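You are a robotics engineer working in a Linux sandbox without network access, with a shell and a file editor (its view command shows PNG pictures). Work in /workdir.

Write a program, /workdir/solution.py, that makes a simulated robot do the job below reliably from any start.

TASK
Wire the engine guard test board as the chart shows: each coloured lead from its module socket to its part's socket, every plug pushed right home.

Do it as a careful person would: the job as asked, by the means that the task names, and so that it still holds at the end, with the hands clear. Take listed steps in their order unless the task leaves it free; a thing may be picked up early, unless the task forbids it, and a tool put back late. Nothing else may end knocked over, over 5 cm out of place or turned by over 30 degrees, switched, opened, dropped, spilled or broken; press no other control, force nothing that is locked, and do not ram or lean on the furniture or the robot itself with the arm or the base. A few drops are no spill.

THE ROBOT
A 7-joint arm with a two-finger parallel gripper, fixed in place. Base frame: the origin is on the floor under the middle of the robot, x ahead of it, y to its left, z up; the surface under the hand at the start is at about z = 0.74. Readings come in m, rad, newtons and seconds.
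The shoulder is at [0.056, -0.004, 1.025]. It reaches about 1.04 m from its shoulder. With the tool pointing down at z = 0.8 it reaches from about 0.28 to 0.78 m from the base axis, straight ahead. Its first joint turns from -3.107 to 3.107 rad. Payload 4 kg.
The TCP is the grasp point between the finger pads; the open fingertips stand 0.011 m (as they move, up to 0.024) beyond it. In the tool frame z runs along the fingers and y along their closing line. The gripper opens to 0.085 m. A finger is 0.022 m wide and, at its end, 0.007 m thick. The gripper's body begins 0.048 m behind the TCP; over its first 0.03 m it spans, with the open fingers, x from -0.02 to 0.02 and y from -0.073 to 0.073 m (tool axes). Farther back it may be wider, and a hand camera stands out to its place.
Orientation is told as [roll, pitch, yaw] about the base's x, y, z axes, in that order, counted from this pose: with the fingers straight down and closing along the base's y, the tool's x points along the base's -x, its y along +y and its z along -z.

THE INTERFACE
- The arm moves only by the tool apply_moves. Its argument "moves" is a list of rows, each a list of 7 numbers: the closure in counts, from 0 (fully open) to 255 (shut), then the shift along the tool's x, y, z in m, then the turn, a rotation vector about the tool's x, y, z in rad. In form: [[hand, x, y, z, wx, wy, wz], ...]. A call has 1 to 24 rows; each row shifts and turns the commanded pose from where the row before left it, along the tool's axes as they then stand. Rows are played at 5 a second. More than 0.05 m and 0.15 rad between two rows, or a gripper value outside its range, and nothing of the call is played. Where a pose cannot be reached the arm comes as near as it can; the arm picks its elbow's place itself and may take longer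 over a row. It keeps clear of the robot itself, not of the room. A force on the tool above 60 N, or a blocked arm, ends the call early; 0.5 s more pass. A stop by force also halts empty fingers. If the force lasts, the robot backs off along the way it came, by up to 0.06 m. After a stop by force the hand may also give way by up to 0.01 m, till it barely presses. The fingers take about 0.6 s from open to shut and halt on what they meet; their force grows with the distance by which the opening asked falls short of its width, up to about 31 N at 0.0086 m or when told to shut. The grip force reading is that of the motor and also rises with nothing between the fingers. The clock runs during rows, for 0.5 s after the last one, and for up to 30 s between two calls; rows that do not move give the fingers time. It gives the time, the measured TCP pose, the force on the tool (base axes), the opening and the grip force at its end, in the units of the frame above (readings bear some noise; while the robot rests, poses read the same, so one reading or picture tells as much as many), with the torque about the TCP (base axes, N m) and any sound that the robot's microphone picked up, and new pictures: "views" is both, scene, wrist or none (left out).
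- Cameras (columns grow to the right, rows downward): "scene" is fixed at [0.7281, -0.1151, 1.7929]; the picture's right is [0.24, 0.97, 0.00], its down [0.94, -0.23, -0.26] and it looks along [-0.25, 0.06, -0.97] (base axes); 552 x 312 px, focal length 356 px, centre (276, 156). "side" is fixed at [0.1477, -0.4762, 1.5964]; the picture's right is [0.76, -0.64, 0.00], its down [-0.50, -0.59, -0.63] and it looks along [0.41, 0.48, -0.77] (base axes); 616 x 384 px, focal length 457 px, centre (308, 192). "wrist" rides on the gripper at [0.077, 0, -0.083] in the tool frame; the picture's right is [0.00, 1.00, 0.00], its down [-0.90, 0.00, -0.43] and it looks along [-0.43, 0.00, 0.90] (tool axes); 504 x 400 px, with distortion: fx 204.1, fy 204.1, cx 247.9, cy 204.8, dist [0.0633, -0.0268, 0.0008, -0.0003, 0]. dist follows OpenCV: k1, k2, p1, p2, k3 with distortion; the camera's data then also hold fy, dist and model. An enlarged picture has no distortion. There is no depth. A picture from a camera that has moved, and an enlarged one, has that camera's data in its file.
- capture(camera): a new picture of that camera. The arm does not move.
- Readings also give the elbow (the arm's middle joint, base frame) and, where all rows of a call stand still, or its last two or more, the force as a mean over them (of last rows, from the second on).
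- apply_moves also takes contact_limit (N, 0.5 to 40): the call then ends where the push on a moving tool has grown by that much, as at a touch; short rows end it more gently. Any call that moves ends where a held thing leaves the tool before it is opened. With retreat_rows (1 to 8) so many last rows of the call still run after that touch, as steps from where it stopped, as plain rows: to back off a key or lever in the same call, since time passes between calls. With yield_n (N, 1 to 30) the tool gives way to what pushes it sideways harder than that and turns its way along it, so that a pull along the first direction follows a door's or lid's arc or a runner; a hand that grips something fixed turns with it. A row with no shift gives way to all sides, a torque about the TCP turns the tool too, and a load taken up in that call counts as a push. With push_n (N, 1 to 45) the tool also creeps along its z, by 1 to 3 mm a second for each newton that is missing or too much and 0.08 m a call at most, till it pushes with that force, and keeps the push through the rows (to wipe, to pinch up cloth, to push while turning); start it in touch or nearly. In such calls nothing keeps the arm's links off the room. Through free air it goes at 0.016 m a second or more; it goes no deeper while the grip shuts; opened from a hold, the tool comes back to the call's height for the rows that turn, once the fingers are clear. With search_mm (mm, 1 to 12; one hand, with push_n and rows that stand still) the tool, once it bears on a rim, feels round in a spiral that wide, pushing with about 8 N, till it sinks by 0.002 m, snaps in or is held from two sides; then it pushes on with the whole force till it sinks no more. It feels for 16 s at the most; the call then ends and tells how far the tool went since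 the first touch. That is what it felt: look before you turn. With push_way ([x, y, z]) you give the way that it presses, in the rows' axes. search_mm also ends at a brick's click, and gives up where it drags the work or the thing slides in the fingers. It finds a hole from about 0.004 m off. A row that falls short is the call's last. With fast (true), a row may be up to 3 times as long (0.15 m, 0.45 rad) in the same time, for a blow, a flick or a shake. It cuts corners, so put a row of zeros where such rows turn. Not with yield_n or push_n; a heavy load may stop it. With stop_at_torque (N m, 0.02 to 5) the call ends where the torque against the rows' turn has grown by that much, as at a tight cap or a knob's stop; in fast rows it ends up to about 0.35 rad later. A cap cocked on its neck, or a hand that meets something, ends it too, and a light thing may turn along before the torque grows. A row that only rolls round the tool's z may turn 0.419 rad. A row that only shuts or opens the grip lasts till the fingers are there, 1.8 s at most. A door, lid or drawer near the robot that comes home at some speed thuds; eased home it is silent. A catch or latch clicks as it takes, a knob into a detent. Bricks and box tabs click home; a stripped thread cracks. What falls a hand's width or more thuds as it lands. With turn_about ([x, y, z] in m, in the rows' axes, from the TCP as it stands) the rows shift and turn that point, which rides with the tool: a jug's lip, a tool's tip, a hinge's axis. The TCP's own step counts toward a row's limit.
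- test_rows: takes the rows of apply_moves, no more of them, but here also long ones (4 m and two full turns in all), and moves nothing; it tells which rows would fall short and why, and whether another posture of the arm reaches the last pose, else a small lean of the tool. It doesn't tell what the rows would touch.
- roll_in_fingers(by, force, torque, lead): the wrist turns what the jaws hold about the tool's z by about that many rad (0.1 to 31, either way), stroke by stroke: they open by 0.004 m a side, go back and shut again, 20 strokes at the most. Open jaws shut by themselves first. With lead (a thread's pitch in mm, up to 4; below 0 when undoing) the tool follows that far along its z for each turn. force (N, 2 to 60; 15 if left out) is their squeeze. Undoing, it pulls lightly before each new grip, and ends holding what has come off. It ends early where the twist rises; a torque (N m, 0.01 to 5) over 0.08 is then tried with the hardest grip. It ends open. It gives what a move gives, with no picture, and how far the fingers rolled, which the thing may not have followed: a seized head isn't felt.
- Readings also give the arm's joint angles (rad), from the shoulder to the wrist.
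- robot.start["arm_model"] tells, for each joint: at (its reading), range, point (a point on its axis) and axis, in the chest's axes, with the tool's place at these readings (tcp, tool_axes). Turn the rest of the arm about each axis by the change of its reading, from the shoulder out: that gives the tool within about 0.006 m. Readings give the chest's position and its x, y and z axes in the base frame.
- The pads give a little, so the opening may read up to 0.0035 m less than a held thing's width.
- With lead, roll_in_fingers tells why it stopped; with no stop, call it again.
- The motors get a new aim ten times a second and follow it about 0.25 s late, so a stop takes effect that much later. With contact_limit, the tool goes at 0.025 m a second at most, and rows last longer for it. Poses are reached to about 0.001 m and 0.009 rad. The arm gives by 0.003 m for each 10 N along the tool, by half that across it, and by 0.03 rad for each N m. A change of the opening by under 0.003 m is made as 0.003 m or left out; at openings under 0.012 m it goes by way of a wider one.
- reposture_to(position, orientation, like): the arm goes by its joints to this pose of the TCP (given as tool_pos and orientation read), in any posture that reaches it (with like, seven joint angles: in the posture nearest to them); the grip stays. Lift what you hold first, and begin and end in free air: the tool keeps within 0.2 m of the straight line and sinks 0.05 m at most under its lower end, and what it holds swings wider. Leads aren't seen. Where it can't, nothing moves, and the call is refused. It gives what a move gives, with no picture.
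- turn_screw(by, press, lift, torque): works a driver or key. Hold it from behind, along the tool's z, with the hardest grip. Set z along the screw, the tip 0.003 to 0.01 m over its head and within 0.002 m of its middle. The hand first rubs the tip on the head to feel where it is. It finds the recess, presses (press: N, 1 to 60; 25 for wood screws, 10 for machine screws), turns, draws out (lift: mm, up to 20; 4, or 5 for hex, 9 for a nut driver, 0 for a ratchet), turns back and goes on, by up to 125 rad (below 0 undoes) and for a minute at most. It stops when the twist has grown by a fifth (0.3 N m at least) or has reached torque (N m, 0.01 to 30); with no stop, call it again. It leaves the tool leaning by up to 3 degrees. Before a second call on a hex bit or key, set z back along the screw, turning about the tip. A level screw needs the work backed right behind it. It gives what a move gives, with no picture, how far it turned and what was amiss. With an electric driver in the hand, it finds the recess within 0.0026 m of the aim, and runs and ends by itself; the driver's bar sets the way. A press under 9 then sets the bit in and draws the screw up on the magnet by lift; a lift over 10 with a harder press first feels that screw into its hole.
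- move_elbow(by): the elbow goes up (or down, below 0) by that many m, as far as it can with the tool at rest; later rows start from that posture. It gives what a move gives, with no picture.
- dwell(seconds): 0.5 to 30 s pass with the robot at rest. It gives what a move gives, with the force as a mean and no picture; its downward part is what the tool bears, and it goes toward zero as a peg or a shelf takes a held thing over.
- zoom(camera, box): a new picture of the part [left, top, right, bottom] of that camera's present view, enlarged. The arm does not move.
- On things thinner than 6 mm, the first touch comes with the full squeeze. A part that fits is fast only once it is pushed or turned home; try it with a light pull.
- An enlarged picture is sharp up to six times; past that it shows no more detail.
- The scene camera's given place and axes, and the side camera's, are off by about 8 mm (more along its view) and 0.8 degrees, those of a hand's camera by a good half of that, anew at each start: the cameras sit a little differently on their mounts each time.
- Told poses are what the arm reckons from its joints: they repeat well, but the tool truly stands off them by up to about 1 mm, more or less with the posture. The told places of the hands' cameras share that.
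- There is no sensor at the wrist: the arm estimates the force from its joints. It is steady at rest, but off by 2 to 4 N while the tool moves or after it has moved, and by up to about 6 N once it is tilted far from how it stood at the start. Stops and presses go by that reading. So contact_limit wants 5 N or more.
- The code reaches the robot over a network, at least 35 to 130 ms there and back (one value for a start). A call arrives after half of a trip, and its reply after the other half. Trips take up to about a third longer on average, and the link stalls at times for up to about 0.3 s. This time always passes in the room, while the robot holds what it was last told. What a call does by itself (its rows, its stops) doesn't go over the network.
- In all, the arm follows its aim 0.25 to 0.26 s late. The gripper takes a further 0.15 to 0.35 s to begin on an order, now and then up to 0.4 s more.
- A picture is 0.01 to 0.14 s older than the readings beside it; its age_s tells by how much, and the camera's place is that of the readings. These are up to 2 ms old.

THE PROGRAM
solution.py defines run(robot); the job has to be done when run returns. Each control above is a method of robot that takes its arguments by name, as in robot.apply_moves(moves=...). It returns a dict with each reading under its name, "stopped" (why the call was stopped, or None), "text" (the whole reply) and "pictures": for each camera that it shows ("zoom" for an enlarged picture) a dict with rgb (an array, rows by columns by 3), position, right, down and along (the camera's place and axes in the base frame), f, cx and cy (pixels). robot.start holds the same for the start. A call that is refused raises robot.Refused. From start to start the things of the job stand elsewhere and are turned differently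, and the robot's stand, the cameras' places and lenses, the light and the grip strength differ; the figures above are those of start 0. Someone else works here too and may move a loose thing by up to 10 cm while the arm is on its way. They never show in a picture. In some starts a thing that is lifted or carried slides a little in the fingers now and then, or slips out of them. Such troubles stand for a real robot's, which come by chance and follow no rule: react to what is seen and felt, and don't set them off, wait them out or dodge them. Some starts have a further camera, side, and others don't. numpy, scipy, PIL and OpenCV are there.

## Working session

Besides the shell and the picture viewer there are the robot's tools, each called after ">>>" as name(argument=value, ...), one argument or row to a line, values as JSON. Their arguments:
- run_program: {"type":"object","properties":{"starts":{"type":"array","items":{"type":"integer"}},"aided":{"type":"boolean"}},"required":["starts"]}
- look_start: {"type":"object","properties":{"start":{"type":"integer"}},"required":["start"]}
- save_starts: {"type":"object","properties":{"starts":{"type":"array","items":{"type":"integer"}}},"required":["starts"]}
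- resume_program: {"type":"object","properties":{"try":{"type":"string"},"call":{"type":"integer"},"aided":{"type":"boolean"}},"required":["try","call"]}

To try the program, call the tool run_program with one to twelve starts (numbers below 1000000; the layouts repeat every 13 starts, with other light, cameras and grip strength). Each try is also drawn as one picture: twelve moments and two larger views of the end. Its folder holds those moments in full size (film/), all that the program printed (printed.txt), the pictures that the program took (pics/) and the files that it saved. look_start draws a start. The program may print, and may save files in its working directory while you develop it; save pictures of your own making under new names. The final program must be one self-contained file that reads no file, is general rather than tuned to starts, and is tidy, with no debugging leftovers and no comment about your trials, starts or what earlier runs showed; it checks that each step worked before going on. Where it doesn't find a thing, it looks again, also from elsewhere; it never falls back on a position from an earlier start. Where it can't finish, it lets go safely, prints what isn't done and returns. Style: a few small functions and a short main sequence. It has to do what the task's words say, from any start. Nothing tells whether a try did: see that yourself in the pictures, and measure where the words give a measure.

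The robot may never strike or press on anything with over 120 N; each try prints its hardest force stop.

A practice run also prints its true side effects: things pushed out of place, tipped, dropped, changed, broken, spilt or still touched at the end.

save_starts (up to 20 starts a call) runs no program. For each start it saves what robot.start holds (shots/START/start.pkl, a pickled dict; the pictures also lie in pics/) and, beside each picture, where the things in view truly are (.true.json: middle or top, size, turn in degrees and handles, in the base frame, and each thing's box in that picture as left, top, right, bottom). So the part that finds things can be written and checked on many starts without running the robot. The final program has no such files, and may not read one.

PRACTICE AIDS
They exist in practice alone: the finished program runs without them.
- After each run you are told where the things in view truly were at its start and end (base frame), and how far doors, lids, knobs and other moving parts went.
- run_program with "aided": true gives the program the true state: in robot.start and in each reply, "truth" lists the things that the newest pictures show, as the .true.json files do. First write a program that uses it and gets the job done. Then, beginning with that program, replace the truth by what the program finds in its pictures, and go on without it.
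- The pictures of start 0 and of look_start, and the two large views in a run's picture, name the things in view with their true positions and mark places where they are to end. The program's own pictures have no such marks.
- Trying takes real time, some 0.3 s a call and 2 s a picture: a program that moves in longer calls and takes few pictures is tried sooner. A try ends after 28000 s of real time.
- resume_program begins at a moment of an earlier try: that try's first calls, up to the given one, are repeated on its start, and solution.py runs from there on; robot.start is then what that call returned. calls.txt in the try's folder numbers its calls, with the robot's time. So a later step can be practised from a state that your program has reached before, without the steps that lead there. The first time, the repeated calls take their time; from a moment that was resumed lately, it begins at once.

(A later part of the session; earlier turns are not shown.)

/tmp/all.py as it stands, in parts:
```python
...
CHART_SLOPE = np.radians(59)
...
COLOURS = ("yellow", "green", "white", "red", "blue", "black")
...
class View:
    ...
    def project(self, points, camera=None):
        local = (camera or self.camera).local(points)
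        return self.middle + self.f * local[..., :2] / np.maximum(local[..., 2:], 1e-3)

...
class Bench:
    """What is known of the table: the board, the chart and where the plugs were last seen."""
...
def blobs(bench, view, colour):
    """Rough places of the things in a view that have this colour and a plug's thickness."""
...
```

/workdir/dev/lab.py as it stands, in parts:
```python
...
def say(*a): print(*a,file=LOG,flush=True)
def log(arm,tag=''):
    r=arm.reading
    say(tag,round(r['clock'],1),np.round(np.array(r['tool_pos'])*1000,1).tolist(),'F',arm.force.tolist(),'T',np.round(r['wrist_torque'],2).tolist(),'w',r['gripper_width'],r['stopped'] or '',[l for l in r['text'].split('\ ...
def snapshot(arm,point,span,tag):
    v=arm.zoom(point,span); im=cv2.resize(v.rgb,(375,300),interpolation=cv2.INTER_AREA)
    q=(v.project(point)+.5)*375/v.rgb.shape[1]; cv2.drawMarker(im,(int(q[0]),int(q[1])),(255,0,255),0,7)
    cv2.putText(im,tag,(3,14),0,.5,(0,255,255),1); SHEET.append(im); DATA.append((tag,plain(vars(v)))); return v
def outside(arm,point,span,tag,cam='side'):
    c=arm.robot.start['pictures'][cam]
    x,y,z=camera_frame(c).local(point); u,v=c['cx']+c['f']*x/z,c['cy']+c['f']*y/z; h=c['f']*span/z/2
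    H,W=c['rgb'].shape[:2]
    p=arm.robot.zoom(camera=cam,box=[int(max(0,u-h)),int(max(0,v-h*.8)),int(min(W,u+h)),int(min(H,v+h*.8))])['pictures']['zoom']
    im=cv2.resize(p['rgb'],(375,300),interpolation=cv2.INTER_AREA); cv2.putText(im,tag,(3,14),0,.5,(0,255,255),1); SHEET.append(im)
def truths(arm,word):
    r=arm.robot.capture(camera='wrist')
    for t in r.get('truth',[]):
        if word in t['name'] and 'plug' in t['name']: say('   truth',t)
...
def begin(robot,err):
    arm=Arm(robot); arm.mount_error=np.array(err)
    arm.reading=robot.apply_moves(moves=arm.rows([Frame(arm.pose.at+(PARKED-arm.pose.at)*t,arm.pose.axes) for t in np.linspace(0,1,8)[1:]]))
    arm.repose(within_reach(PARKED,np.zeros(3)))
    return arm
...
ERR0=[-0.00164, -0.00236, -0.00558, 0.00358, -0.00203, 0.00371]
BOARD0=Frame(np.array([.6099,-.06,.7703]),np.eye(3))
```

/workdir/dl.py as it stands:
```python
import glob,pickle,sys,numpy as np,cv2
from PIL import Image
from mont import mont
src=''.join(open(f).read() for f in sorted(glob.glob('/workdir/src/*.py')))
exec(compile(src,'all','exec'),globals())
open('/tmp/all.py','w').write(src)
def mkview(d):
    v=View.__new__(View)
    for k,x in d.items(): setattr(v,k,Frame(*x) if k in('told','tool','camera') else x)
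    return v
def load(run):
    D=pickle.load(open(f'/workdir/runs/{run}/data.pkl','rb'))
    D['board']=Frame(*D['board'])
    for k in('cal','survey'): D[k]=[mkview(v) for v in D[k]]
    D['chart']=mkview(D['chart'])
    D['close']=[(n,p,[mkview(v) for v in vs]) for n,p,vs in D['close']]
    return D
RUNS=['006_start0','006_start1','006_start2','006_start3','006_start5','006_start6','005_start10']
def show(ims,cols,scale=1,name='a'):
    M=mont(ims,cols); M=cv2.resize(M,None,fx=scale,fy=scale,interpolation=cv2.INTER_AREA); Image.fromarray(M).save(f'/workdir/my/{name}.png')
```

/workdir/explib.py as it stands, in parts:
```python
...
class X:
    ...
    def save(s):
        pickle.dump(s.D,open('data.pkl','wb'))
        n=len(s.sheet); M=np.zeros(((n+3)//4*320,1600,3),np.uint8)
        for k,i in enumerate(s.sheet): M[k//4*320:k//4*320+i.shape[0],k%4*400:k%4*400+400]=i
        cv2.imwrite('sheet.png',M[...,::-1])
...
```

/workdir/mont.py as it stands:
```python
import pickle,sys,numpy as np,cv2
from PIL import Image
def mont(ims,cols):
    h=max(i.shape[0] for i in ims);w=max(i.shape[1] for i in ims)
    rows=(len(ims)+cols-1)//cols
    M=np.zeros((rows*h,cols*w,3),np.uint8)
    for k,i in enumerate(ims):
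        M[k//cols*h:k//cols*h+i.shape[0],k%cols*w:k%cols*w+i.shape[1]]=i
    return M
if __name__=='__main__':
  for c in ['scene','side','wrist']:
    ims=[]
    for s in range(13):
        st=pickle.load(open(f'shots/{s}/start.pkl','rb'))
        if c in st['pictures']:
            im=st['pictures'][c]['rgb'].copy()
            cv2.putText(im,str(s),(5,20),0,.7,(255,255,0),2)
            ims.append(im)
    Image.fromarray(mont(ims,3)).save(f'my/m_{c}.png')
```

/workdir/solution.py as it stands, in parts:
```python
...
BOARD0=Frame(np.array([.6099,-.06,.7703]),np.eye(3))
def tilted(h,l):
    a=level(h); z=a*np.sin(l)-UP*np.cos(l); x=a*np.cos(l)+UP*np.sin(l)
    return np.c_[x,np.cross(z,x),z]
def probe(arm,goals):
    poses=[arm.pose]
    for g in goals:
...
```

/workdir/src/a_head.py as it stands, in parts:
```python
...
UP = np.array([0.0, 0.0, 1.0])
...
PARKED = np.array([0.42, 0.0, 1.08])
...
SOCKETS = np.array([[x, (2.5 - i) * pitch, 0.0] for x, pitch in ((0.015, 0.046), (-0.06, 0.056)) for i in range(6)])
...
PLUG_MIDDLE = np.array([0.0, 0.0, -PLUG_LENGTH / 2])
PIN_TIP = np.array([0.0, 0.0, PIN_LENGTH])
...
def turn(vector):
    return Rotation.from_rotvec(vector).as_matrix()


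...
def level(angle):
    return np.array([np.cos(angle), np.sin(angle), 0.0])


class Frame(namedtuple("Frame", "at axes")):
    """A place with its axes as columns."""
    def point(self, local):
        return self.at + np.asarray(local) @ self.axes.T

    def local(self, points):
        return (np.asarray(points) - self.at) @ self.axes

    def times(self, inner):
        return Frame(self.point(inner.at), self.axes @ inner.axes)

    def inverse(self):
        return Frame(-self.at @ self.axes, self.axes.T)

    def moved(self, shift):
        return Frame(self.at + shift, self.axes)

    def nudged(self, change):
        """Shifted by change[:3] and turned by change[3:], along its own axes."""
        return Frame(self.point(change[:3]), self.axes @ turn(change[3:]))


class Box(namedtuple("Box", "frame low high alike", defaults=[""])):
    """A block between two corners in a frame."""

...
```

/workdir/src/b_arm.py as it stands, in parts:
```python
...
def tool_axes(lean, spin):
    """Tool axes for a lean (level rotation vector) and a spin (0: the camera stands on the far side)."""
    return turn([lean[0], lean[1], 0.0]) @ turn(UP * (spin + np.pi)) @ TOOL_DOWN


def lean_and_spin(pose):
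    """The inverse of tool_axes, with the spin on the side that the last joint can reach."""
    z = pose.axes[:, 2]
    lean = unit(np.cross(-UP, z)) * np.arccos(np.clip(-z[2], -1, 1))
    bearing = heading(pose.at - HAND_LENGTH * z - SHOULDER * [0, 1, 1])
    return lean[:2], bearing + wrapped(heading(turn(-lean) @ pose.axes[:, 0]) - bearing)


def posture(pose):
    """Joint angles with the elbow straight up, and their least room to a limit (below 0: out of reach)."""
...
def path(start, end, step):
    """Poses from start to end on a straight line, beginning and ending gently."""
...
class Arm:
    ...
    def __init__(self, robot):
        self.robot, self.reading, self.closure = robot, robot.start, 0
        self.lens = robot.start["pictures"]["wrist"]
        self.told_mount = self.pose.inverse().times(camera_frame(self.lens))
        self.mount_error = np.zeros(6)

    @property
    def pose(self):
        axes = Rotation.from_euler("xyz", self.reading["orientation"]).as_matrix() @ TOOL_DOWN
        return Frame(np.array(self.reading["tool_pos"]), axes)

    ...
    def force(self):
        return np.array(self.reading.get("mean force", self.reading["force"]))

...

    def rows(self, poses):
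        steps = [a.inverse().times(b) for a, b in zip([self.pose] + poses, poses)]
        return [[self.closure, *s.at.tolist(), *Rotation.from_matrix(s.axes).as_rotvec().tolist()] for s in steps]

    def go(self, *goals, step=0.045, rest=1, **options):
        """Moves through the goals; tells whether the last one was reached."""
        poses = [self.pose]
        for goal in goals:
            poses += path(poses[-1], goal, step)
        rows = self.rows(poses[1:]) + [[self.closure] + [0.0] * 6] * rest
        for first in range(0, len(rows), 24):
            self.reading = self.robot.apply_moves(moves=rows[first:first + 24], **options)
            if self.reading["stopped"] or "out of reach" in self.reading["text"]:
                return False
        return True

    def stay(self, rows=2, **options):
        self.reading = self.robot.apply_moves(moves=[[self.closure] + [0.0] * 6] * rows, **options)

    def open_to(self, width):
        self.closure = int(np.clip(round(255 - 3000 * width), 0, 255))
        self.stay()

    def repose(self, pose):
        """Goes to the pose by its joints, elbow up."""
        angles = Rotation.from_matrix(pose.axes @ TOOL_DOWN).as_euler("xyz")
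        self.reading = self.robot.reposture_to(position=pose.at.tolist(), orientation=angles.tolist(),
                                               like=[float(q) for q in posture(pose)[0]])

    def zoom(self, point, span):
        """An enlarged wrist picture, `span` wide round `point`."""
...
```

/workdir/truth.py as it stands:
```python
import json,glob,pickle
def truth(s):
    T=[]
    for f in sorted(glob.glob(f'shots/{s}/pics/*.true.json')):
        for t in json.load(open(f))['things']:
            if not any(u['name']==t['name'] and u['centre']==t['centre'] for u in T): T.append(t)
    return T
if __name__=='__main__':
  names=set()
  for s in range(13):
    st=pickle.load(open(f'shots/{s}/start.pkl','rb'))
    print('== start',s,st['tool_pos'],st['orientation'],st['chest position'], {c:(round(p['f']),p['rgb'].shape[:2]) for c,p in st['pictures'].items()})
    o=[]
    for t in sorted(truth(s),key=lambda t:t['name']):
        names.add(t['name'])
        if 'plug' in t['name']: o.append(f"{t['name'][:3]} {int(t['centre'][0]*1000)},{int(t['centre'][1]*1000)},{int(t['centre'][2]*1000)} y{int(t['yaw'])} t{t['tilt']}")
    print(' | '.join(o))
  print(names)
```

```bash
cd /workdir && python - <<'E'
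s=open('src/b_arm.py').read()
old=s[s.index("    def rows(self, poses):"):s.index("    def open_to")]
new='''    def rows(self, poses):
        steps = [a.inverse().times(b) for a, b in zip([self.aim] + poses, poses)]
        return [[self.closure, *s.at.tolist(), *Rotation.from_matrix(s.axes).as_rotvec().tolist()] for s in steps]

    def play(self, poses, bearing=False, **options):
        """Moves through the poses; tells whether the last one was reached. The aim follows the readings,
        unless the tool is bearing on something."""
        for first in range(0, len(poses), 24):
            part = poses[first:first + 24]
            self.reading = self.robot.apply_moves(moves=self.rows(part), **options)
            if self.reading["stopped"] or "out of reach" in self.reading["text"]:
                self.aim = self.pose
                return False
            gap = part[-1].change_to(self.pose)
            self.aim = part[-1].nudged(gap * (0 if bearing else 0.4 if np.linalg.norm(gap[:3]) < 0.0015 else 1))
        return True

    def go(self, *goals, step=0.045, rest=1, **options):
        poses = [self.aim]
        for goal in goals:
            poses += path(poses[-1], goal, step)
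        return self.play(poses[1:] + poses[-1:] * rest, **options)

    def stay(self, rows=2, **options):
        return self.play([self.aim] * rows, **options)

'''
s=s.replace(old,new)
s=s.replace("        self.mount_error = np.zeros(6)\n","        self.aim, self.mount_error = self.pose, np.zeros(6)\n")
s=s.replace("like=[float(q) for q in posture(pose)[0]])\n","like=[float(q) for q in posture(pose)[0]])\n        self.aim = self.pose\n")
open('src/b_arm.py','w').write(s)
s=open('src/a_head.py').read()
s=s.replace('''        return Frame(self.point(change[:3]), self.axes @ turn(change[3:]))
''','''        return Frame(self.point(change[:3]), self.axes @ turn(change[3:]))

    def change_to(self, other):
        return np.r_[self.local(other.at), Rotation.from_matrix(self.axes.T @ other.axes).as_rotvec()]
''')
open('src/a_head.py','w').write(s)
s=open('dev/lab.py').read()
s=s.replace("arm.reading=robot.apply_moves(moves=arm.rows([Frame(arm.pose.at+(PARKED-arm.pose.at)*t,arm.pose.axes) for t in np.linspace(0,1,8)[1:]]))","arm.play([Frame(arm.pose.at+(PARKED-arm.pose.at)*t,arm.pose.axes) for t in np.linspace(0,1,8)[1:]])")
s=s.replace("'w',r['gripper_width'],","'w',r['gripper_width'],'aim',np.round((arm.aim.at-arm.pose.at)*1000,1).tolist(),")
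s+='''
def tilted(h,l):
    a=level(h); z=a*np.sin(l)-UP*np.cos(l); x=a*np.cos(l)+UP*np.sin(l)
    return np.c_[x,np.cross(z,x),z]
'''
open('dev/lab.py','w').write(s)
E
cat > dev/e5.py <<'E'
def main(robot):
    arm=begin(robot,ERR0); b=BOARD0
    h=np.radians(105); a=level(h); s=level(h-np.pi/2)
    plug=Frame(np.array([.3184,.1737,.747]),np.c_[s,np.cross(a,s),a])
    R=tilted(h,np.radians(53))
    corner=plug.point([0,0,-.0175])-UP*.006
    T=Frame(corner-R@[-.011,0,.024],R)
    arm.open_to(.03)
    arm.go(T.moved(UP*.08),rest=2); log(arm,'hover'); say(arm.reading['joint angles'],arm.reading['elbow'])
    arm.go(T.moved(UP*.01),step=.02,rest=2); log(arm,'+10')
    arm.go(T,step=.004,rest=2); log(arm,'at'); snapshot(arm,plug.point(PLUG_MIDDLE),.07,'at'); outside(arm,T.at,.25,'at')
    for dz in (-.001,-.002,-.003): arm.go(T.moved(UP*dz),step=.004,rest=2,bearing=True); log(arm,f'down {dz}')
    arm.go(T,step=.004,rest=2); log(arm,'at')
    arm.open_to(0); log(arm,'grip'); held=arm.pose.inverse().times(plug); say('held',held)
    snapshot(arm,plug.point(PLUG_MIDDLE),.07,'grip')
    arm.go(T.moved(UP*.08),step=.02,rest=2); log(arm,'up')
    snapshot(arm,arm.pose.times(held).point(PIN_TIP),.1,'up')
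    S=b.point(SOCKETS[8]); sl=level(np.radians(200)); P=Frame(S,np.c_[sl,np.cross(-UP,sl),-UP])
    def over(dz): return P.moved(UP*dz).times(held.inverse())
    say(lean_and_spin(over(0)))
    arm.go(over(.08)); log(arm,'hover'); say(arm.reading['joint angles'],arm.reading['elbow'])
    arm.go(over(.021),step=.02,rest=2); log(arm,'over'); snapshot(arm,S,.07,'over'); outside(arm,S,.3,'over'); truths(arm,'green')
    F0=arm.force
    for dz in (.018,.016,.014,.012,.010,.008,.006,.004):
        arm.go(over(dz),step=.003,rest=3,bearing=True); log(arm,f'dz {dz} got {arm.pose.times(held).at[2]-S[2]:.4f}')
        if dz in(.016,): snapshot(arm,S,.07,f'dz {dz}')
        if arm.force[2]-F0[2]>13: break
    snapshot(arm,S,.07,f'dz {dz}'); truths(arm,'green')
    arm.go(over(dz+.004),step=.003,rest=2,bearing=True); log(arm,'relax')
    arm.open_to(.03); log(arm,'open')
    arm.go(arm.aim.moved(UP*.05),step=.02); snapshot(arm,S,.07,'let go'); truths(arm,'green')
    arm.open_to(0); R=tool_axes((0,0),0)
    def top(dz): return Frame(S+UP*(dz+.028+.024),R)
    arm.go(top(.04),rest=2); log(arm,'above'); F0=arm.force
    for dz in np.arange(.014,-.022,-.002):
        arm.go(top(dz),step=.01,rest=3,bearing=True); log(arm,f'press {dz:.3f} got {arm.pose.at[2]-top(0).at[2]:.4f}')
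        if arm.force[2]-F0[2]>45: break
    arm.go(top(.05),step=.02,rest=2); log(arm,'up'); snapshot(arm,S,.08,'end'); truths(arm,'green')
    arm.go(top(.005),step=.02,rest=2); arm.stay(12,push_n=30,bearing=True); log(arm,'push_n')
    arm.stay(3,bearing=True); log(arm,'stay')
    arm.go(arm.aim.moved(UP*.05),step=.02,rest=2,bearing=True); log(arm,'up')
    outside(arm,S,.4,'end')
E
cat src/*.py dev/lab.py dev/e5.py > solution.py
```

```text
(no output)
```

>>> run_program(
  starts=[0],
  aided=true,
)

```text
start 0: the program ran to its end; ended at 98 s after 66 calls; force stops 0; side effects: none; picture: runs/010_start0/film.png
truly, at the start (base frame, m): green test lead middle [0.416, 0.11, 0.745]; green test plug middle [0.324, 0.171, 0.747], turned 17.0 degrees; green test plug middle [0.407, 0.061, 0.746], turned -127.0 degrees; black test lead middle [0.642, 0.21, 0.761]; black test plug middle [0.589, 0.177, 0.77], turned 90.0 degrees; black test plug middle [0.632, 0.145, 0.748], turned -84.0 degrees; blue test lead middle [0.694, 0.256, 0.752]; blue test plug middle [0.673, 0.177, 0.77], turned 90.0 degrees; blue test plug middle [0.715, 0.177, 0.77], turned 90.0 degrees; yellow test lead middle [0.526, -0.376, 0.752]; yellow test plug middle [0.505, -0.297, 0.77], turned -90.0 degrees; yellow test plug middle [0.547, -0.297, 0.77], turned -90.0 degrees; red test lead middle [0.597, -0.317, 0.765]; red test plug middle [0.589, -0.268, 0.769], turned 75.0 degrees; red test plug middle [0.631, -0.297, 0.77], turned -90.0 degrees; white test lead middle [0.715, -0.365, 0.751]
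truly, at the end (base frame, m): green test lead middle [0.47, 0.025, 0.773]; green test plug middle [0.546, -0.034, 0.775], turned -155.0 degrees; green test plug middle [0.406, 0.052, 0.746], turned -130.0 degrees; black test lead middle [0.642, 0.21, 0.761]; black test plug middle [0.589, 0.177, 0.77], turned 90.0 degrees; black test plug middle [0.632, 0.145, 0.748], turned -84.0 degrees; blue test lead middle [0.694, 0.256, 0.752]; blue test plug middle [0.673, 0.177, 0.77], turned 90.0 degrees; blue test plug middle [0.715, 0.177, 0.77], turned 90.0 degrees; yellow test lead middle [0.526, -0.376, 0.752]; yellow test plug middle [0.505, -0.297, 0.77], turned -90.0 degrees; yellow test plug middle [0.547, -0.297, 0.77], turned -90.0 degrees; red test lead middle [0.597, -0.317, 0.765]; red test plug middle [0.589, -0.268, 0.769], turned 75.0 degrees; red test plug middle [0.631, -0.297, 0.77], turned -90.0 degrees; white test lead middle [0.715, -0.365, 0.751]
```

```bash
cd /workdir && cut -c1-260 runs/010_start0/log.txt | sed "s/'name': //;s/'size': [^]]*], //"
```

```text
hover 17.4 [326.3, 145.1, 844.5] F [-1.5, -0.12, 0.31] T [0.32, -0.07, -0.34] w 0.0308 aim [-0.1, -0.3, -0.2]  
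[-0.585, 0.787, -0.419, 2.201, -0.716, 0.829, 2.698] [0.304, -0.1681, 1.3229]
+10 19.5 [325.7, 145.4, 774.6] F [-1.77, 0.16, 0.99] T [0.02, -0.22, -0.29] w 0.0308 aim [0.3, -0.4, -0.2]  
at 21.5 [325.8, 144.1, 764.8] F [-1.82, -0.71, 0.3] T [0.21, -0.18, -0.14] w 0.0308 aim [0.2, 0.3, -0.3]  
down -0.001 22.9 [326.1, 145.2, 763.5] F [-1.92, -0.26, 0.32] T [0.15, -0.25, -0.18] w 0.0308 aim [0.1, -0.5, -0.3]  
down -0.002 24.1 [326.1, 145.1, 763.2] F [-1.69, -0.16, 2.36] T [0.17, -0.22, -0.12] w 0.0308 aim [0.1, -0.4, -1.0]  
down -0.003 25.2 [326.1, 145.1, 763.2] F [-1.32, -0.39, 5.69] T [0.19, -0.22, -0.13] w 0.0308 aim [0.1, -0.4, -2.0]  
at 26.4 [325.9, 145.0, 764.2] F [-2.25, -0.16, 0.3] T [0.05, -0.24, -0.21] w 0.0308 aim [0.2, -0.2, 0.0]  
grip 27.8 [326.0, 145.0, 764.2] F [-2.29, -0.23, 0.29] T [0.07, -0.27, -0.24] w 0.0133 aim [0.0, -0.1, 0.0]  
held Frame(at=array([4.06358479e-03, 9.57413497e-05, 3.40700471e-02]), axes=array([[ 1.20230882e-03, -7.99822834e-01,  6.00234944e-01],
       [ 9.99999198e-01,  1.20047150e-03, -4.03414266e-04],
       [-3.97905000e-04,  6.00234948e-01,  7.99823636e-01]]))
up 30.2 [326.0, 144.5, 844.6] F [-0.7, -1.51, 0.1] T [0.24, -0.07, -0.02] w 0.0133 aim [0.1, 0.1, -0.2]  
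(array([0.60511524, 0.21978976]), np.float64(-1.2230654855488199))
hover 37.0 [556.0, -48.4, 881.4] F [-2.1, 1.5, 1.7] T [-0.26, -0.23, -0.27] w 0.0137 aim [-0.1, 0.2, -0.8]  
[-0.185, 0.922, 0.407, 1.201, -0.71, 1.637, -0.531] [0.39, -0.068, 1.277]
over 39.0 [555.9, -47.9, 821.2] F [-1.2, -0.09, 0.61] T [0.07, -0.39, -0.09] w 0.0137 aim [-0.0, -0.1, -0.1]  
   truth {'green test plug', 'centre': [0.546, -0.034, 0.795], 'yaw': -153.0, 'tilt': 1, 'foot_top_z': [0.772, 0.819]}
   truth {'green test plug', 'centre': [0.407, 0.052, 0.747], 'yaw': -131.0, 'tilt': 80, 'foot_top_z': [0.735, 0.759]}
dz 0.018 got 0.0178 41.0 [556.1, -47.7, 817.8] F [-0.88, 0.39, 0.43] T [0.07, -0.27, 0.02] w 0.0137 aim [-0.2, -0.4, 0.2]  
dz 0.016 got 0.0163 42.4 [556.0, -48.1, 816.3] F [-1.62, -0.28, 0.76] T [0.18, -0.3, 0.0] w 0.0137 aim [-0.1, -0.0, -0.3]  
dz 0.014 got 0.0146 43.8 [556.1, -47.8, 814.6] F [-1.28, -0.28, 1.03] T [0.23, -0.32, 0.03] w 0.0133 aim [-0.2, -0.3, -0.6]  
dz 0.012 got 0.0139 45.2 [556.1, -47.9, 813.9] F [-1.82, 0.59, 3.45] T [0.15, -0.3, 0.02] w 0.0133 aim [-0.2, -0.2, -1.9]  
dz 0.01 got 0.0126 46.6 [556.1, -48.3, 812.5] F [-2.1, 0.2, 6.05] T [0.14, -0.27, 0.05] w 0.0133 aim [-0.2, 0.2, -2.5]  
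dz 0.008 got 0.0100 47.9 [556.0, -48.2, 809.9] F [-0.87, 0.81, 4.7] T [0.2, -0.11, 0.12] w 0.0133 aim [-0.1, 0.1, -1.9]  
dz 0.006 got 0.0077 49.3 [555.9, -48.0, 807.6] F [-1.3, 0.53, 4.87] T [0.28, -0.25, 0.01] w 0.0133 aim [-0.0, -0.1, -1.6]  
dz 0.004 got 0.0070 50.7 [555.8, -48.3, 806.9] F [-2.78, 0.33, 6.41] T [0.28, -0.3, -0.09] w 0.0133 aim [0.1, 0.2, -2.9]  
   truth {'green test plug', 'centre': [0.545, -0.034, 0.781], 'yaw': -154.0, 'tilt': 1, 'foot_top_z': [0.758, 0.805]}
   truth {'green test plug', 'centre': [0.406, 0.052, 0.746], 'yaw': -130.0, 'tilt': 84, 'foot_top_z': [0.735, 0.758]}
relax 52.4 [555.7, -48.1, 807.0] F [-1.55, 0.48, -1.26] T [0.14, -0.41, -0.11] w 0.0133 aim [0.2, -0.0, 1.0]  
open 53.8 [555.9, -48.0, 808.3] F [-1.38, 0.04, -0.33] T [0.22, -0.32, -0.12] w 0.0304 aim [-0.0, -0.1, -0.2]  
   truth {'green test plug', 'centre': [0.546, -0.034, 0.782], 'yaw': -154.0, 'tilt': 2, 'foot_top_z': [0.758, 0.805]}
   truth {'green test plug', 'centre': [0.406, 0.052, 0.746], 'yaw': -130.0, 'tilt': 84, 'foot_top_z': [0.735, 0.758]}
above 61.5 [549.6, -31.8, 862.4] F [-1.42, -0.27, -0.94] T [0.22, -0.43, 0.11] w 0.0 aim [0.2, -0.1, -0.1]  
press 0.014 got 0.0134 63.6 [549.6, -32.2, 835.7] F [-0.22, 0.67, 0.04] T [0.17, -0.12, 0.27] w 0.0 aim [0.3, 0.2, 0.6]  
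press 0.012 got 0.0114 65.0 [549.6, -32.1, 833.7] F [0.35, 0.35, -0.04] T [0.21, -0.02, 0.18] w 0.0 aim [0.3, 0.1, 0.6]  
press 0.010 got 0.0095 66.4 [549.7, -32.1, 831.8] F [0.36, 0.21, -0.12] T [0.24, 0.02, 0.12] w 0.0 aim [0.2, 0.1, 0.5]  
press 0.008 got 0.0074 67.8 [549.9, -32.0, 829.7] F [-1.45, 0.1, 0.07] T [0.33, -0.32, 0.08] w 0.0 aim [0.0, 0.0, 0.6]  
press 0.006 got 0.0065 69.2 [550.4, -32.2, 828.8] F [-1.25, 0.2, 2.95] T [0.29, -0.27, 0.12] w 0.0 aim [-0.5, 0.2, -0.5]  
press 0.004 got 0.0064 70.5 [550.6, -32.2, 828.7] F [-2.22, 0.29, 6.57] T [0.28, -0.25, 0.12] w 0.0 aim [-0.7, 0.2, -2.4]  
press 0.002 got 0.0060 71.9 [550.6, -32.2, 828.3] F [-1.47, 0.17, 9.33] T [0.25, -0.11, 0.11] w 0.0 aim [-0.7, 0.2, -4.0]  
press 0.000 got 0.0058 73.3 [550.4, -32.2, 828.1] F [-2.06, 0.22, 11.78] T [0.25, -0.11, 0.11] w 0.0 aim [-0.5, 0.2, -5.8]  
press -0.002 got 0.0057 74.7 [550.4, -32.2, 828.0] F [-3.35, 0.23, 15.45] T [0.27, -0.05, 0.12] w 0.0 aim [-0.5, 0.2, -7.7]  
press -0.004 got 0.0054 76.0 [550.3, -32.3, 827.7] F [-4.49, 0.26, 19.01] T [0.27, -0.02, 0.12] w 0.0 aim [-0.4, 0.3, -9.4]  
press -0.006 got 0.0053 77.4 [550.4, -32.1, 827.6] F [-5.66, 0.21, 22.89] T [0.26, -0.01, 0.11] w 0.0 aim [-0.5, 0.1, -11.3]  
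press -0.008 got 0.0052 78.8 [550.4, -32.1, 827.5] F [-6.31, 0.26, 25.43] T [0.3, 0.01, 0.11] w 0.0 aim [-0.5, 0.1, -13.2]  
press -0.010 got 0.0040 80.2 [550.2, -32.4, 826.3] F [-6.9, -0.02, 27.47] T [0.26, 0.1, 0.1] w 0.0 aim [-0.3, 0.4, -14.0]  
press -0.012 got 0.0040 81.5 [550.2, -32.3, 826.3] F [-9.64, -0.67, 31.62] T [0.25, 0.16, 0.1] w 0.0 aim [-0.3, 0.3, -16.0]  
press -0.014 got 0.0000 82.9 [549.9, -32.5, 822.3] F [-8.92, -0.39, 28.45] T [0.2, 0.18, 0.12] w 0.0 aim [0.0, 0.5, -14.0]  ['heard: snap']
press -0.016 got 0.0000 84.3 [549.9, -32.6, 822.3] F [-10.07, -0.5, 32.12] T [0.2, 0.23, 0.12] w 0.0 aim [0.0, 0.6, -16.0]  
press -0.018 got 0.0000 85.7 [550.0, -32.6, 822.3] F [-11.23, -0.47, 35.85] T [0.2, 0.25, 0.12] w 0.0 aim [-0.1, 0.6, -18.0]  
press -0.020 got 0.0000 87.0 [550.0, -32.6, 822.3] F [-12.33, -0.42, 39.59] T [0.21, 0.3, 0.12] w 0.0 aim [-0.1, 0.6, -20.0]  
up 89.2 [550.1, -32.0, 872.0] F [-0.74, 0.33, -1.15] T [-0.1, -0.03, 0.09] w 0.0 aim [-0.1, 0.0, 0.2]  
   truth {'green test plug', 'centre': [0.546, -0.034, 0.775], 'yaw': -155.0, 'tilt': 1, 'foot_top_z': [0.752, 0.798]}
   truth {'green test plug', 'centre': [0.406, 0.052, 0.746], 'yaw': -130.0, 'tilt': 84, 'foot_top_z': [0.735, 0.758]}
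push_n 94.3 [550.1, -31.7, 822.2] F [-8.05, 0.64, 25.32] T [0.06, 0.24, 0.15] w 0.0 aim [-0.2, -0.2, 4.9]  
stay 95.5 [550.1, -31.7, 822.2] F [-9.56, 0.8, 30.62] T [0.06, 0.23, 0.15] w 0.0 aim [-0.2, -0.2, 4.9]  
up 97.5 [549.7, -31.8, 856.8] F [-0.9, -0.44, -0.58] T [0.2, -0.2, 0.14] w 0.0 aim [0.2, -0.1, 20.3]  
```

View /workdir/runs/010_start0/sheet.jpg

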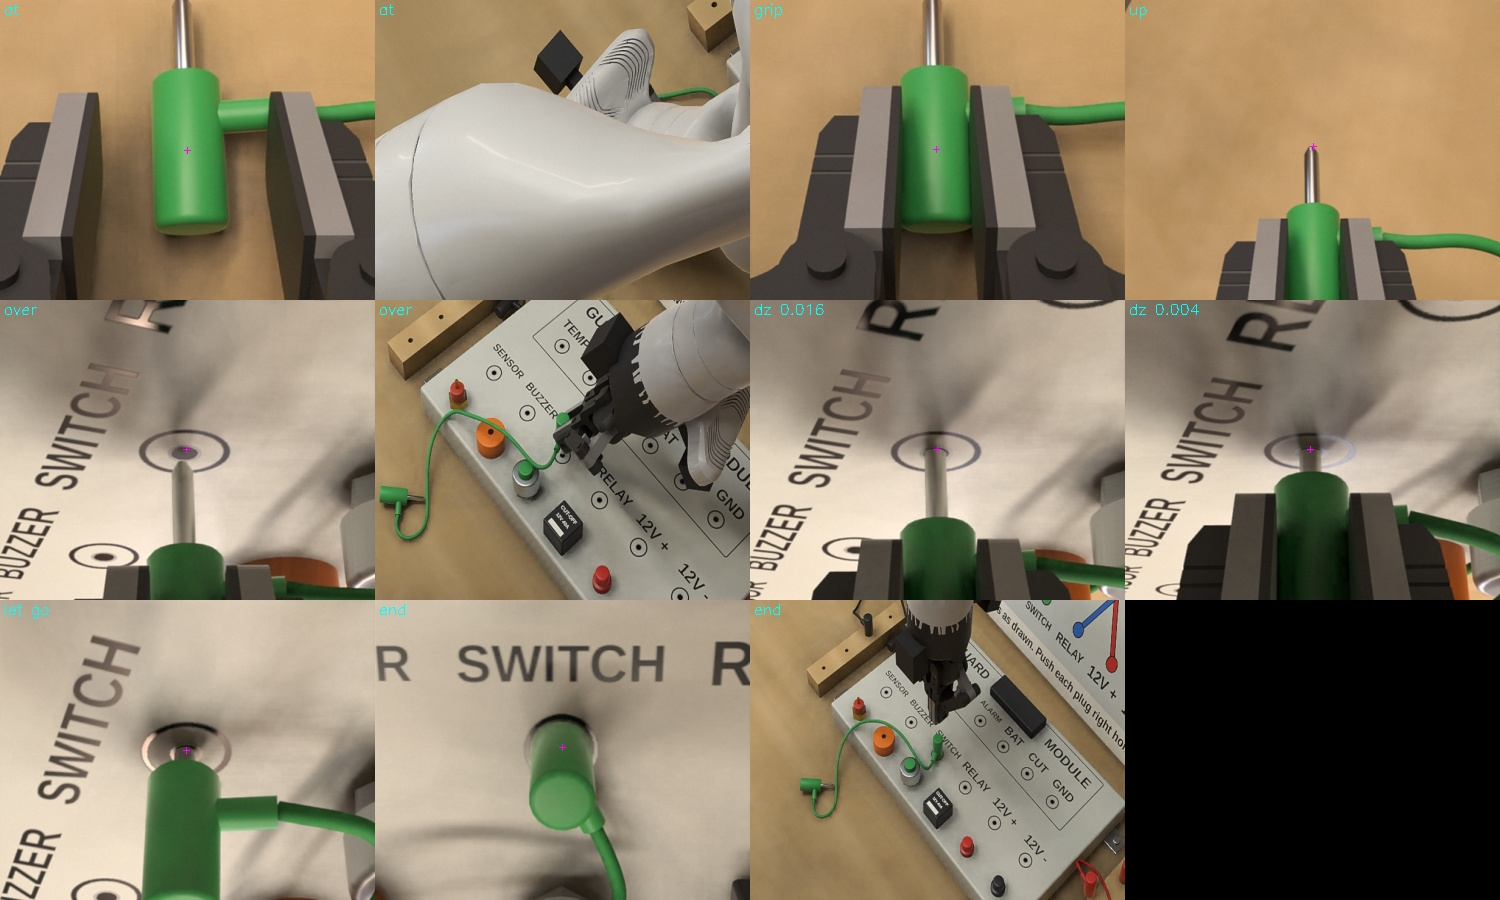

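```bash
cd /workdir && python - <<'E'
from PIL import Image
import numpy as np, pickle, cv2
from mont import mont
ims=[]
for s in range(1,13):
    p=pickle.load(open(f'shots/{s}/start.pkl','rb'))['pictures']['scene']
    d=np.array([.58,-.03,.75])-p['position']; z=d@p['along']; u=p['cx']+p['f']*(d@p['right'])/z; v=p['cy']+p['f']*(d@p['down'])/z
    k=500/(p['f']*1.05/z)
    M=np.array([[k,0,250-k*u],[0,k,150-k*v]])
    im=cv2.warpAffine(p['rgb'],M,(500,300),flags=cv2.INTER_CUBIC); cv2.putText(im,str(s),(3,16),0,.6,(0,255,255),2); ims.append(im)
Image.fromarray(mont(ims,3)).save('my/a.png')
E
python truth.py | grep -v == | cut -c1-420
```

```text
bla 589,177,770 y90 t0 | bla 632,145,748 y-84 t90 | blu 673,177,770 y90 t0 | blu 715,177,770 y90 t0 | gre 324,171,747 y17 t90 | gre 407,61,746 y-127 t90 | red 589,-268,769 y75 t5 | red 631,-297,770 y-90 t0 | yel 505,-297,770 y-90 t0 | yel 547,-297,770 y-90 t0
bla 579,232,746 y90 t90 | bla 645,233,747 y87 t78 | blu 673,277,770 y90 t0 | blu 756,309,747 y46 t90 | gre 371,213,746 y-48 t90 | gre 436,191,747 y98 t90 | red 589,-197,770 y-90 t0 | red 645,-161,747 y-119 t90 | yel 422,-157,747 y-59 t90 | yel 547,-197,770 y-90 t0
bla 639,227,770 y90 t0 | bla 670,189,748 y-75 t90 | blu 709,184,752 y93 t79 | blu 765,227,770 y90 t0 | gre 487,186,746 y-35 t90 | gre 597,227,770 y90 t0 | red 639,-247,770 y-90 t0 | red 681,-247,770 y-90 t0 | yel 432,-301,747 y-34 t90 | yel 491,-194,746 y-106 t90
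bla 597,142,747 y-94 t90 | bla 630,140,750 y105 t86 | blu 710,138,746 y-71 t90 | blu 759,126,746 y146 t90 | gre 466,188,746 y17 t90 | gre 535,159,770 y57 t0 | red 564,-264,746 y107 t90 | red 631,-297,770 y-90 t3 | yel 451,-334,747 y-73 t90 | yel 547,-297,770 y-91 t4
bla 589,277,770 y90 t0 | bla 648,238,748 y73 t77 | blu 673,278,770 y90 t2 | blu 759,309,747 y116 t90 | gre 505,277,770 y90 t0 | gre 547,277,770 y90 t0 | red 589,-197,770 y-90 t0 | red 631,-197,770 y-90 t0 | yel 505,-197,770 y-90 t0 | yel 547,-197,770 y-90 t0
bla 689,177,770 y90 t0 | bla 731,177,770 y90 t0 | blu 790,144,747 y-86 t90 | blu 842,223,746 y123 t90 | gre 534,147,746 y-104 t90 | gre 647,177,770 y90 t0 | red 689,-297,770 y-90 t0 | red 731,-297,770 y-90 t0 | yel 574,-307,747 y-9 t90 | yel 670,-261,746 y78 t90
bla 589,127,770 y90 t0 | bla 631,127,770 y90 t0 | blu 673,127,770 y90 t0 | blu 715,127,770 y90 t0 | gre 331,-11,746 y-94 t90 | gre 404,26,747 y-74 t90 | red 589,-347,770 y-90 t0 | red 626,-311,746 y81 t90 | yel 441,-358,747 y17 t90 | yel 552,-307,747 y-102 t90
bla 589,177,770 y90 t0 | bla 631,177,770 y90 t0 | blu 679,135,750 y-124 t90 | blu 775,222,746 y42 t90 | gre 445,189,748 y174 t90 | gre 547,177,770 y90 t0 | red 589,-297,770 y-87 t0 | red 631,-297,770 y-90 t0 | yel 505,-297,770 y-93 t0 | yel 535,-258,749 y130 t91
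bla 589,177,770 y90 t0 | bla 631,177,770 y90 t1 | blu 700,139,746 y74 t90 | blu 755,241,747 y-165 t90 | gre 445,205,746 y-23 t90 | gre 547,177,770 y90 t0 | red 589,-297,770 y-90 t0 | red 631,-297,770 y-90 t0 | yel 408,-251,746 y108 t90 | yel 547,-297,770 y-90 t0
bla 608,142,747 y64 t90 | bla 631,177,770 y90 t0 | blu 669,139,752 y79 t90 | blu 748,254,747 y-85 t90 | gre 426,105,746 y-83 t90 | gre 549,134,746 y108 t90 | red 589,-297,770 y-90 t0 | red 631,-297,770 y-90 t0 | yel 373,-232,746 y-136 t90 | yel 408,-157,748 y75 t90
bla 689,127,770 y90 t0 | bla 743,88,747 y-95 t90 | blu 773,127,770 y89 t1 | blu 891,141,746 y-38 t90 | gre 553,114,747 y109 t90 | gre 647,127,770 y90 t0 | red 689,-347,770 y-90 t0 | red 731,-347,770 y-90 t0 | yel 547,-382,746 y142 t90 | yel 647,-347,770 y-90 t0
bla 589,177,770 y90 t0 | bla 641,145,747 y-90 t90 | blu 673,178,770 y90 t4 | blu 755,257,747 y124 t90 | gre 381,117,747 y77 t90 | gre 402,14,747 y44 t90 | red 589,-297,770 y-90 t0 | red 631,-297,770 y-91 t1 | yel 505,-297,770 y-90 t0 | yel 547,-297,770 y-90 t0
bla 589,127,770 y90 t0 | bla 631,127,770 y90 t0 | blu 665,107,770 y24 t2 | blu 757,205,747 y-180 t90 | gre 368,83,747 y136 t90 | gre 437,92,747 y74 t90 | red 561,-303,748 y-79 t90 | red 631,-347,770 y-90 t0 | yel 412,-247,747 y-50 t90 | yel 460,-206,746 y-64 t90
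{'white test lead', 'blue test lead', 'red test lead', 'yellow test lead', 'red test plug', 'blue test plug', 'yellow test plug', 'green test lead', 'black test lead', 'green test plug', 'black test plug'}
```

View /workdir/my/a.png

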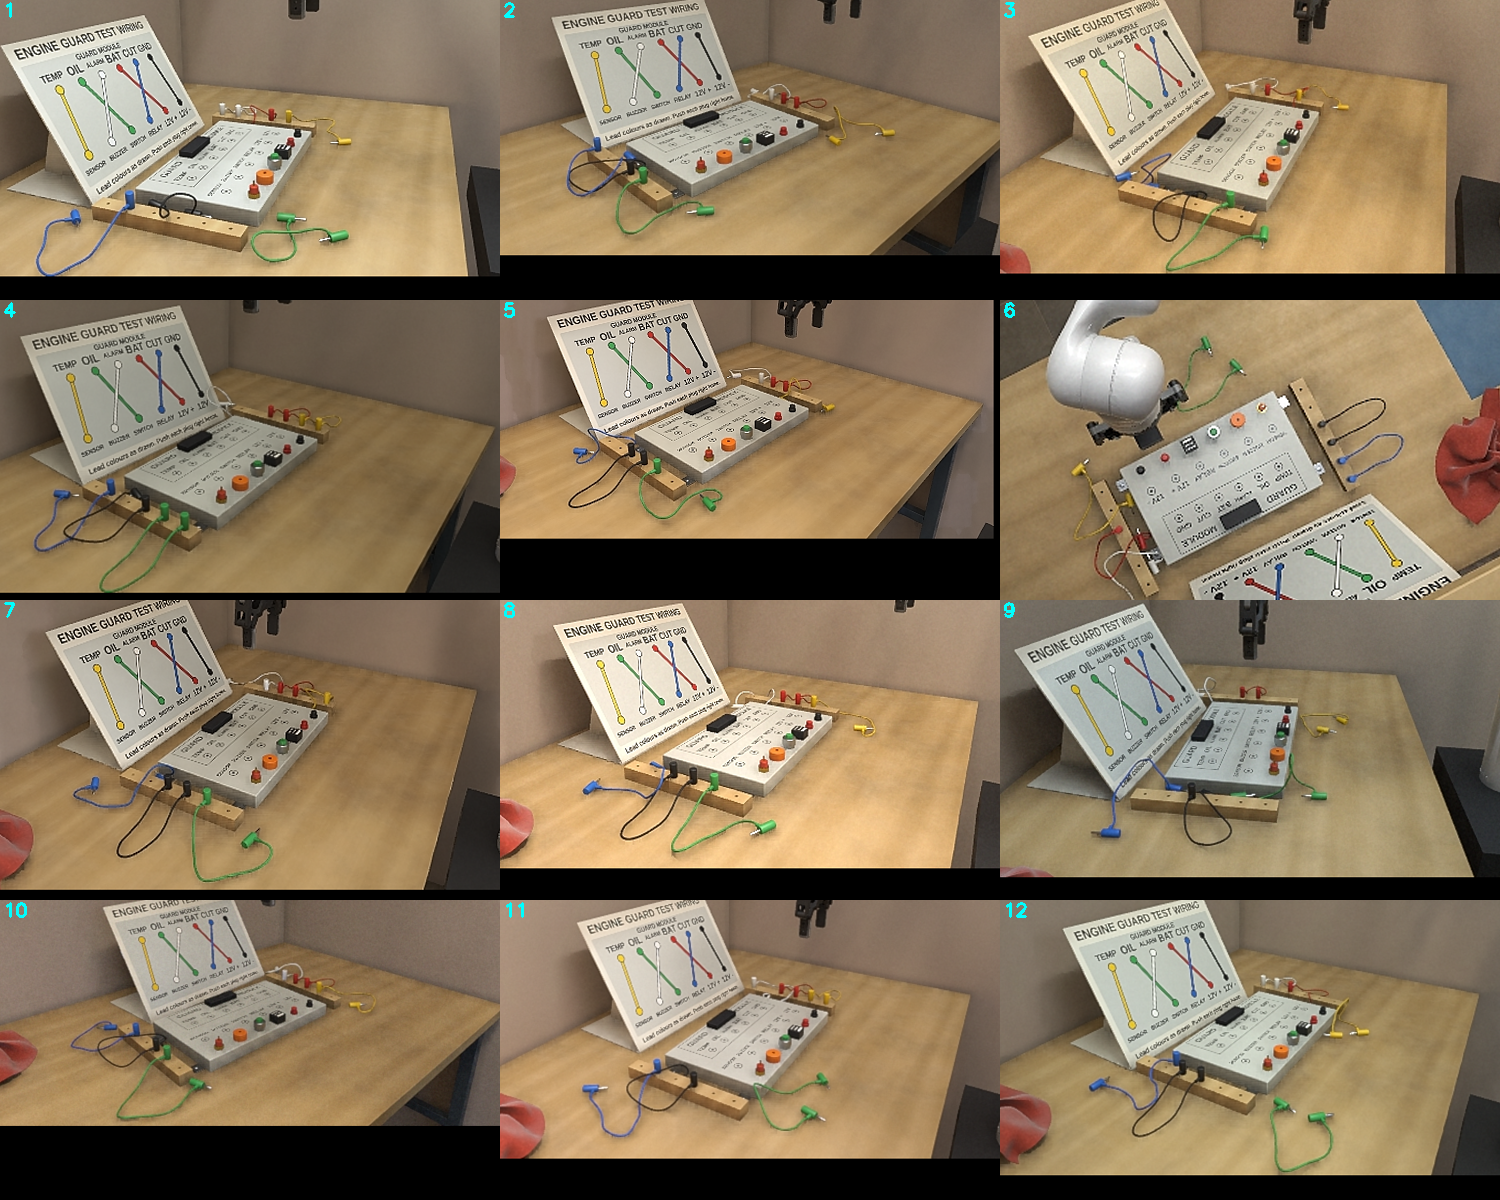

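```bash
cd /workdir && cat > t_blob.py <<'E'
from dl import *
import time
ims=[]
for r in RUNS:
    D=load(r); B=Bench(D['board'],D['cal']); t0=time.time()
    B.chart=Frame(D['board'].point([.22,0,.09]),turn([0,-CHART_SLOPE,0]))
    out=[]
    pics=[v.rgb.copy() for v in D['survey']]
    for c in COLOURS:
        T=[np.array(t['centre']) for t in D['truth'] if t['name'].startswith(c)]
        hits=[0]*len(T); fp=[]
        for v,im in zip(D['survey'],pics):
            for s,p in blobs(B,v,c):
                d=[np.linalg.norm((p-t)[:2]) for t in T]
                ok=d and min(d)<.022
                if ok: hits[np.argmin(d)]+=1
                else: fp.append((round(s*1000,1),*np.round(D['board'].local(p)[:2]*1000).astype(int).tolist()))
                q=v.project(p).astype(int); cv2.circle(im,tuple(q.tolist()),14,(0,255,0) if ok else (255,0,255),1); cv2.putText(im,c[:3],(int(q[0])+14,int(q[1])),0,.45,(0,255,255),1)
        out.append(f"{c[:3]} {hits} {fp or ''}")
    print(r[4:],' | '.join(out),round(time.time()-t0,1))
    if r in sys.argv[1:]: ims+=pics
if ims: show(ims,3,1500/3/ims[0].shape[1])
E
python t_blob.py 006_start3
```

```text
start0 yel [2, 1]  | gre [2, 2] [(np.float32(4.0), -287, 206)] | whi [] [(np.float32(7.5), -106, 139), (np.float32(4.1), -108, 153), (np.float32(3.8), -122, 136), (np.float32(4.1), -99, 140), (np.float32(7.0), 64, -233)] | red [1, 1]  | blu [1, 1]  | bla [1, 2]  3.9
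start1 yel [3, 1]  | gre [5, 4]  | whi [] [(np.float32(6.9), -106, 138), (np.float32(3.7), -109, 153), (np.float32(5.8), -110, 140), (np.float32(7.7), 108, -233), (np.float32(7.0), 63, -233)] | red [1, 1]  | blu [1, 0]  | bla [1, 1]  4.0
start2 yel [1, 4] [(np.float32(3.9), -111, -297)] | gre [4, 1]  | whi [] [(np.float32(3.9), 163, 209), (np.float32(7.3), -106, 139), (np.float32(4.2), -108, 153), (np.float32(4.6), -100, 140), (np.float32(7.0), 63, -234), (np.float32(3.7), 138, -309)] | red [1, 1]  | blu [2, 1]  | bla [1, 1]  4.0
start3 yel [4, 1]  | gre [2, 2]  | whi [] [(np.float32(7.4), -106, 139), (np.float32(4.1), -110, 153), (np.float32(4.5), -100, 140), (np.float32(8.7), 149, -270), (np.float32(7.0), 64, -233)] | red [1, 1]  | blu [2, 0]  | bla [1, 2]  4.2
start5 yel [0, 1]  | gre [3, 1]  | whi [] [(np.float32(9.4), -105, 140), (np.float32(5.0), -109, 153), (np.float32(4.7), -111, 140), (np.float32(6.5), 63, -233), (np.float32(4.3), 188, -324)] | red [1, 1]  | blu [1, 2]  | bla [1, 1]  4.3
start6 yel [3, 4] [(np.float32(3.6), -50, -324)] | gre [2, 6]  | whi [] [(np.float32(6.8), -107, 138), (np.float32(3.7), -102, 102), (np.float32(3.7), -122, 136), (np.float32(4.3), -110, 140), (np.float32(6.3), 86, -208)] | red [1, 2] [(np.float32(4.5), 130, 441)] | blu [1, 1]  | bla [1, 1]  4.5
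start10 yel [0, 1]  | gre [4, 1]  | whi [] [(np.float32(4.7), -121, 136), (np.float32(4.0), -111, 140), (np.float32(4.5), -107, -148), (np.float32(3.8), -107, -95), (np.float32(8.0), 159, -300), (np.float32(7.5), 170, -311), (np.float32(6.3), 61, -233)] | red [1, 1] [(np.float32(5.0), 135, 437)] | blu [1, 0]  | bla [1, 1] [(np.float32(4.6), 241, -208)] 4.5
```

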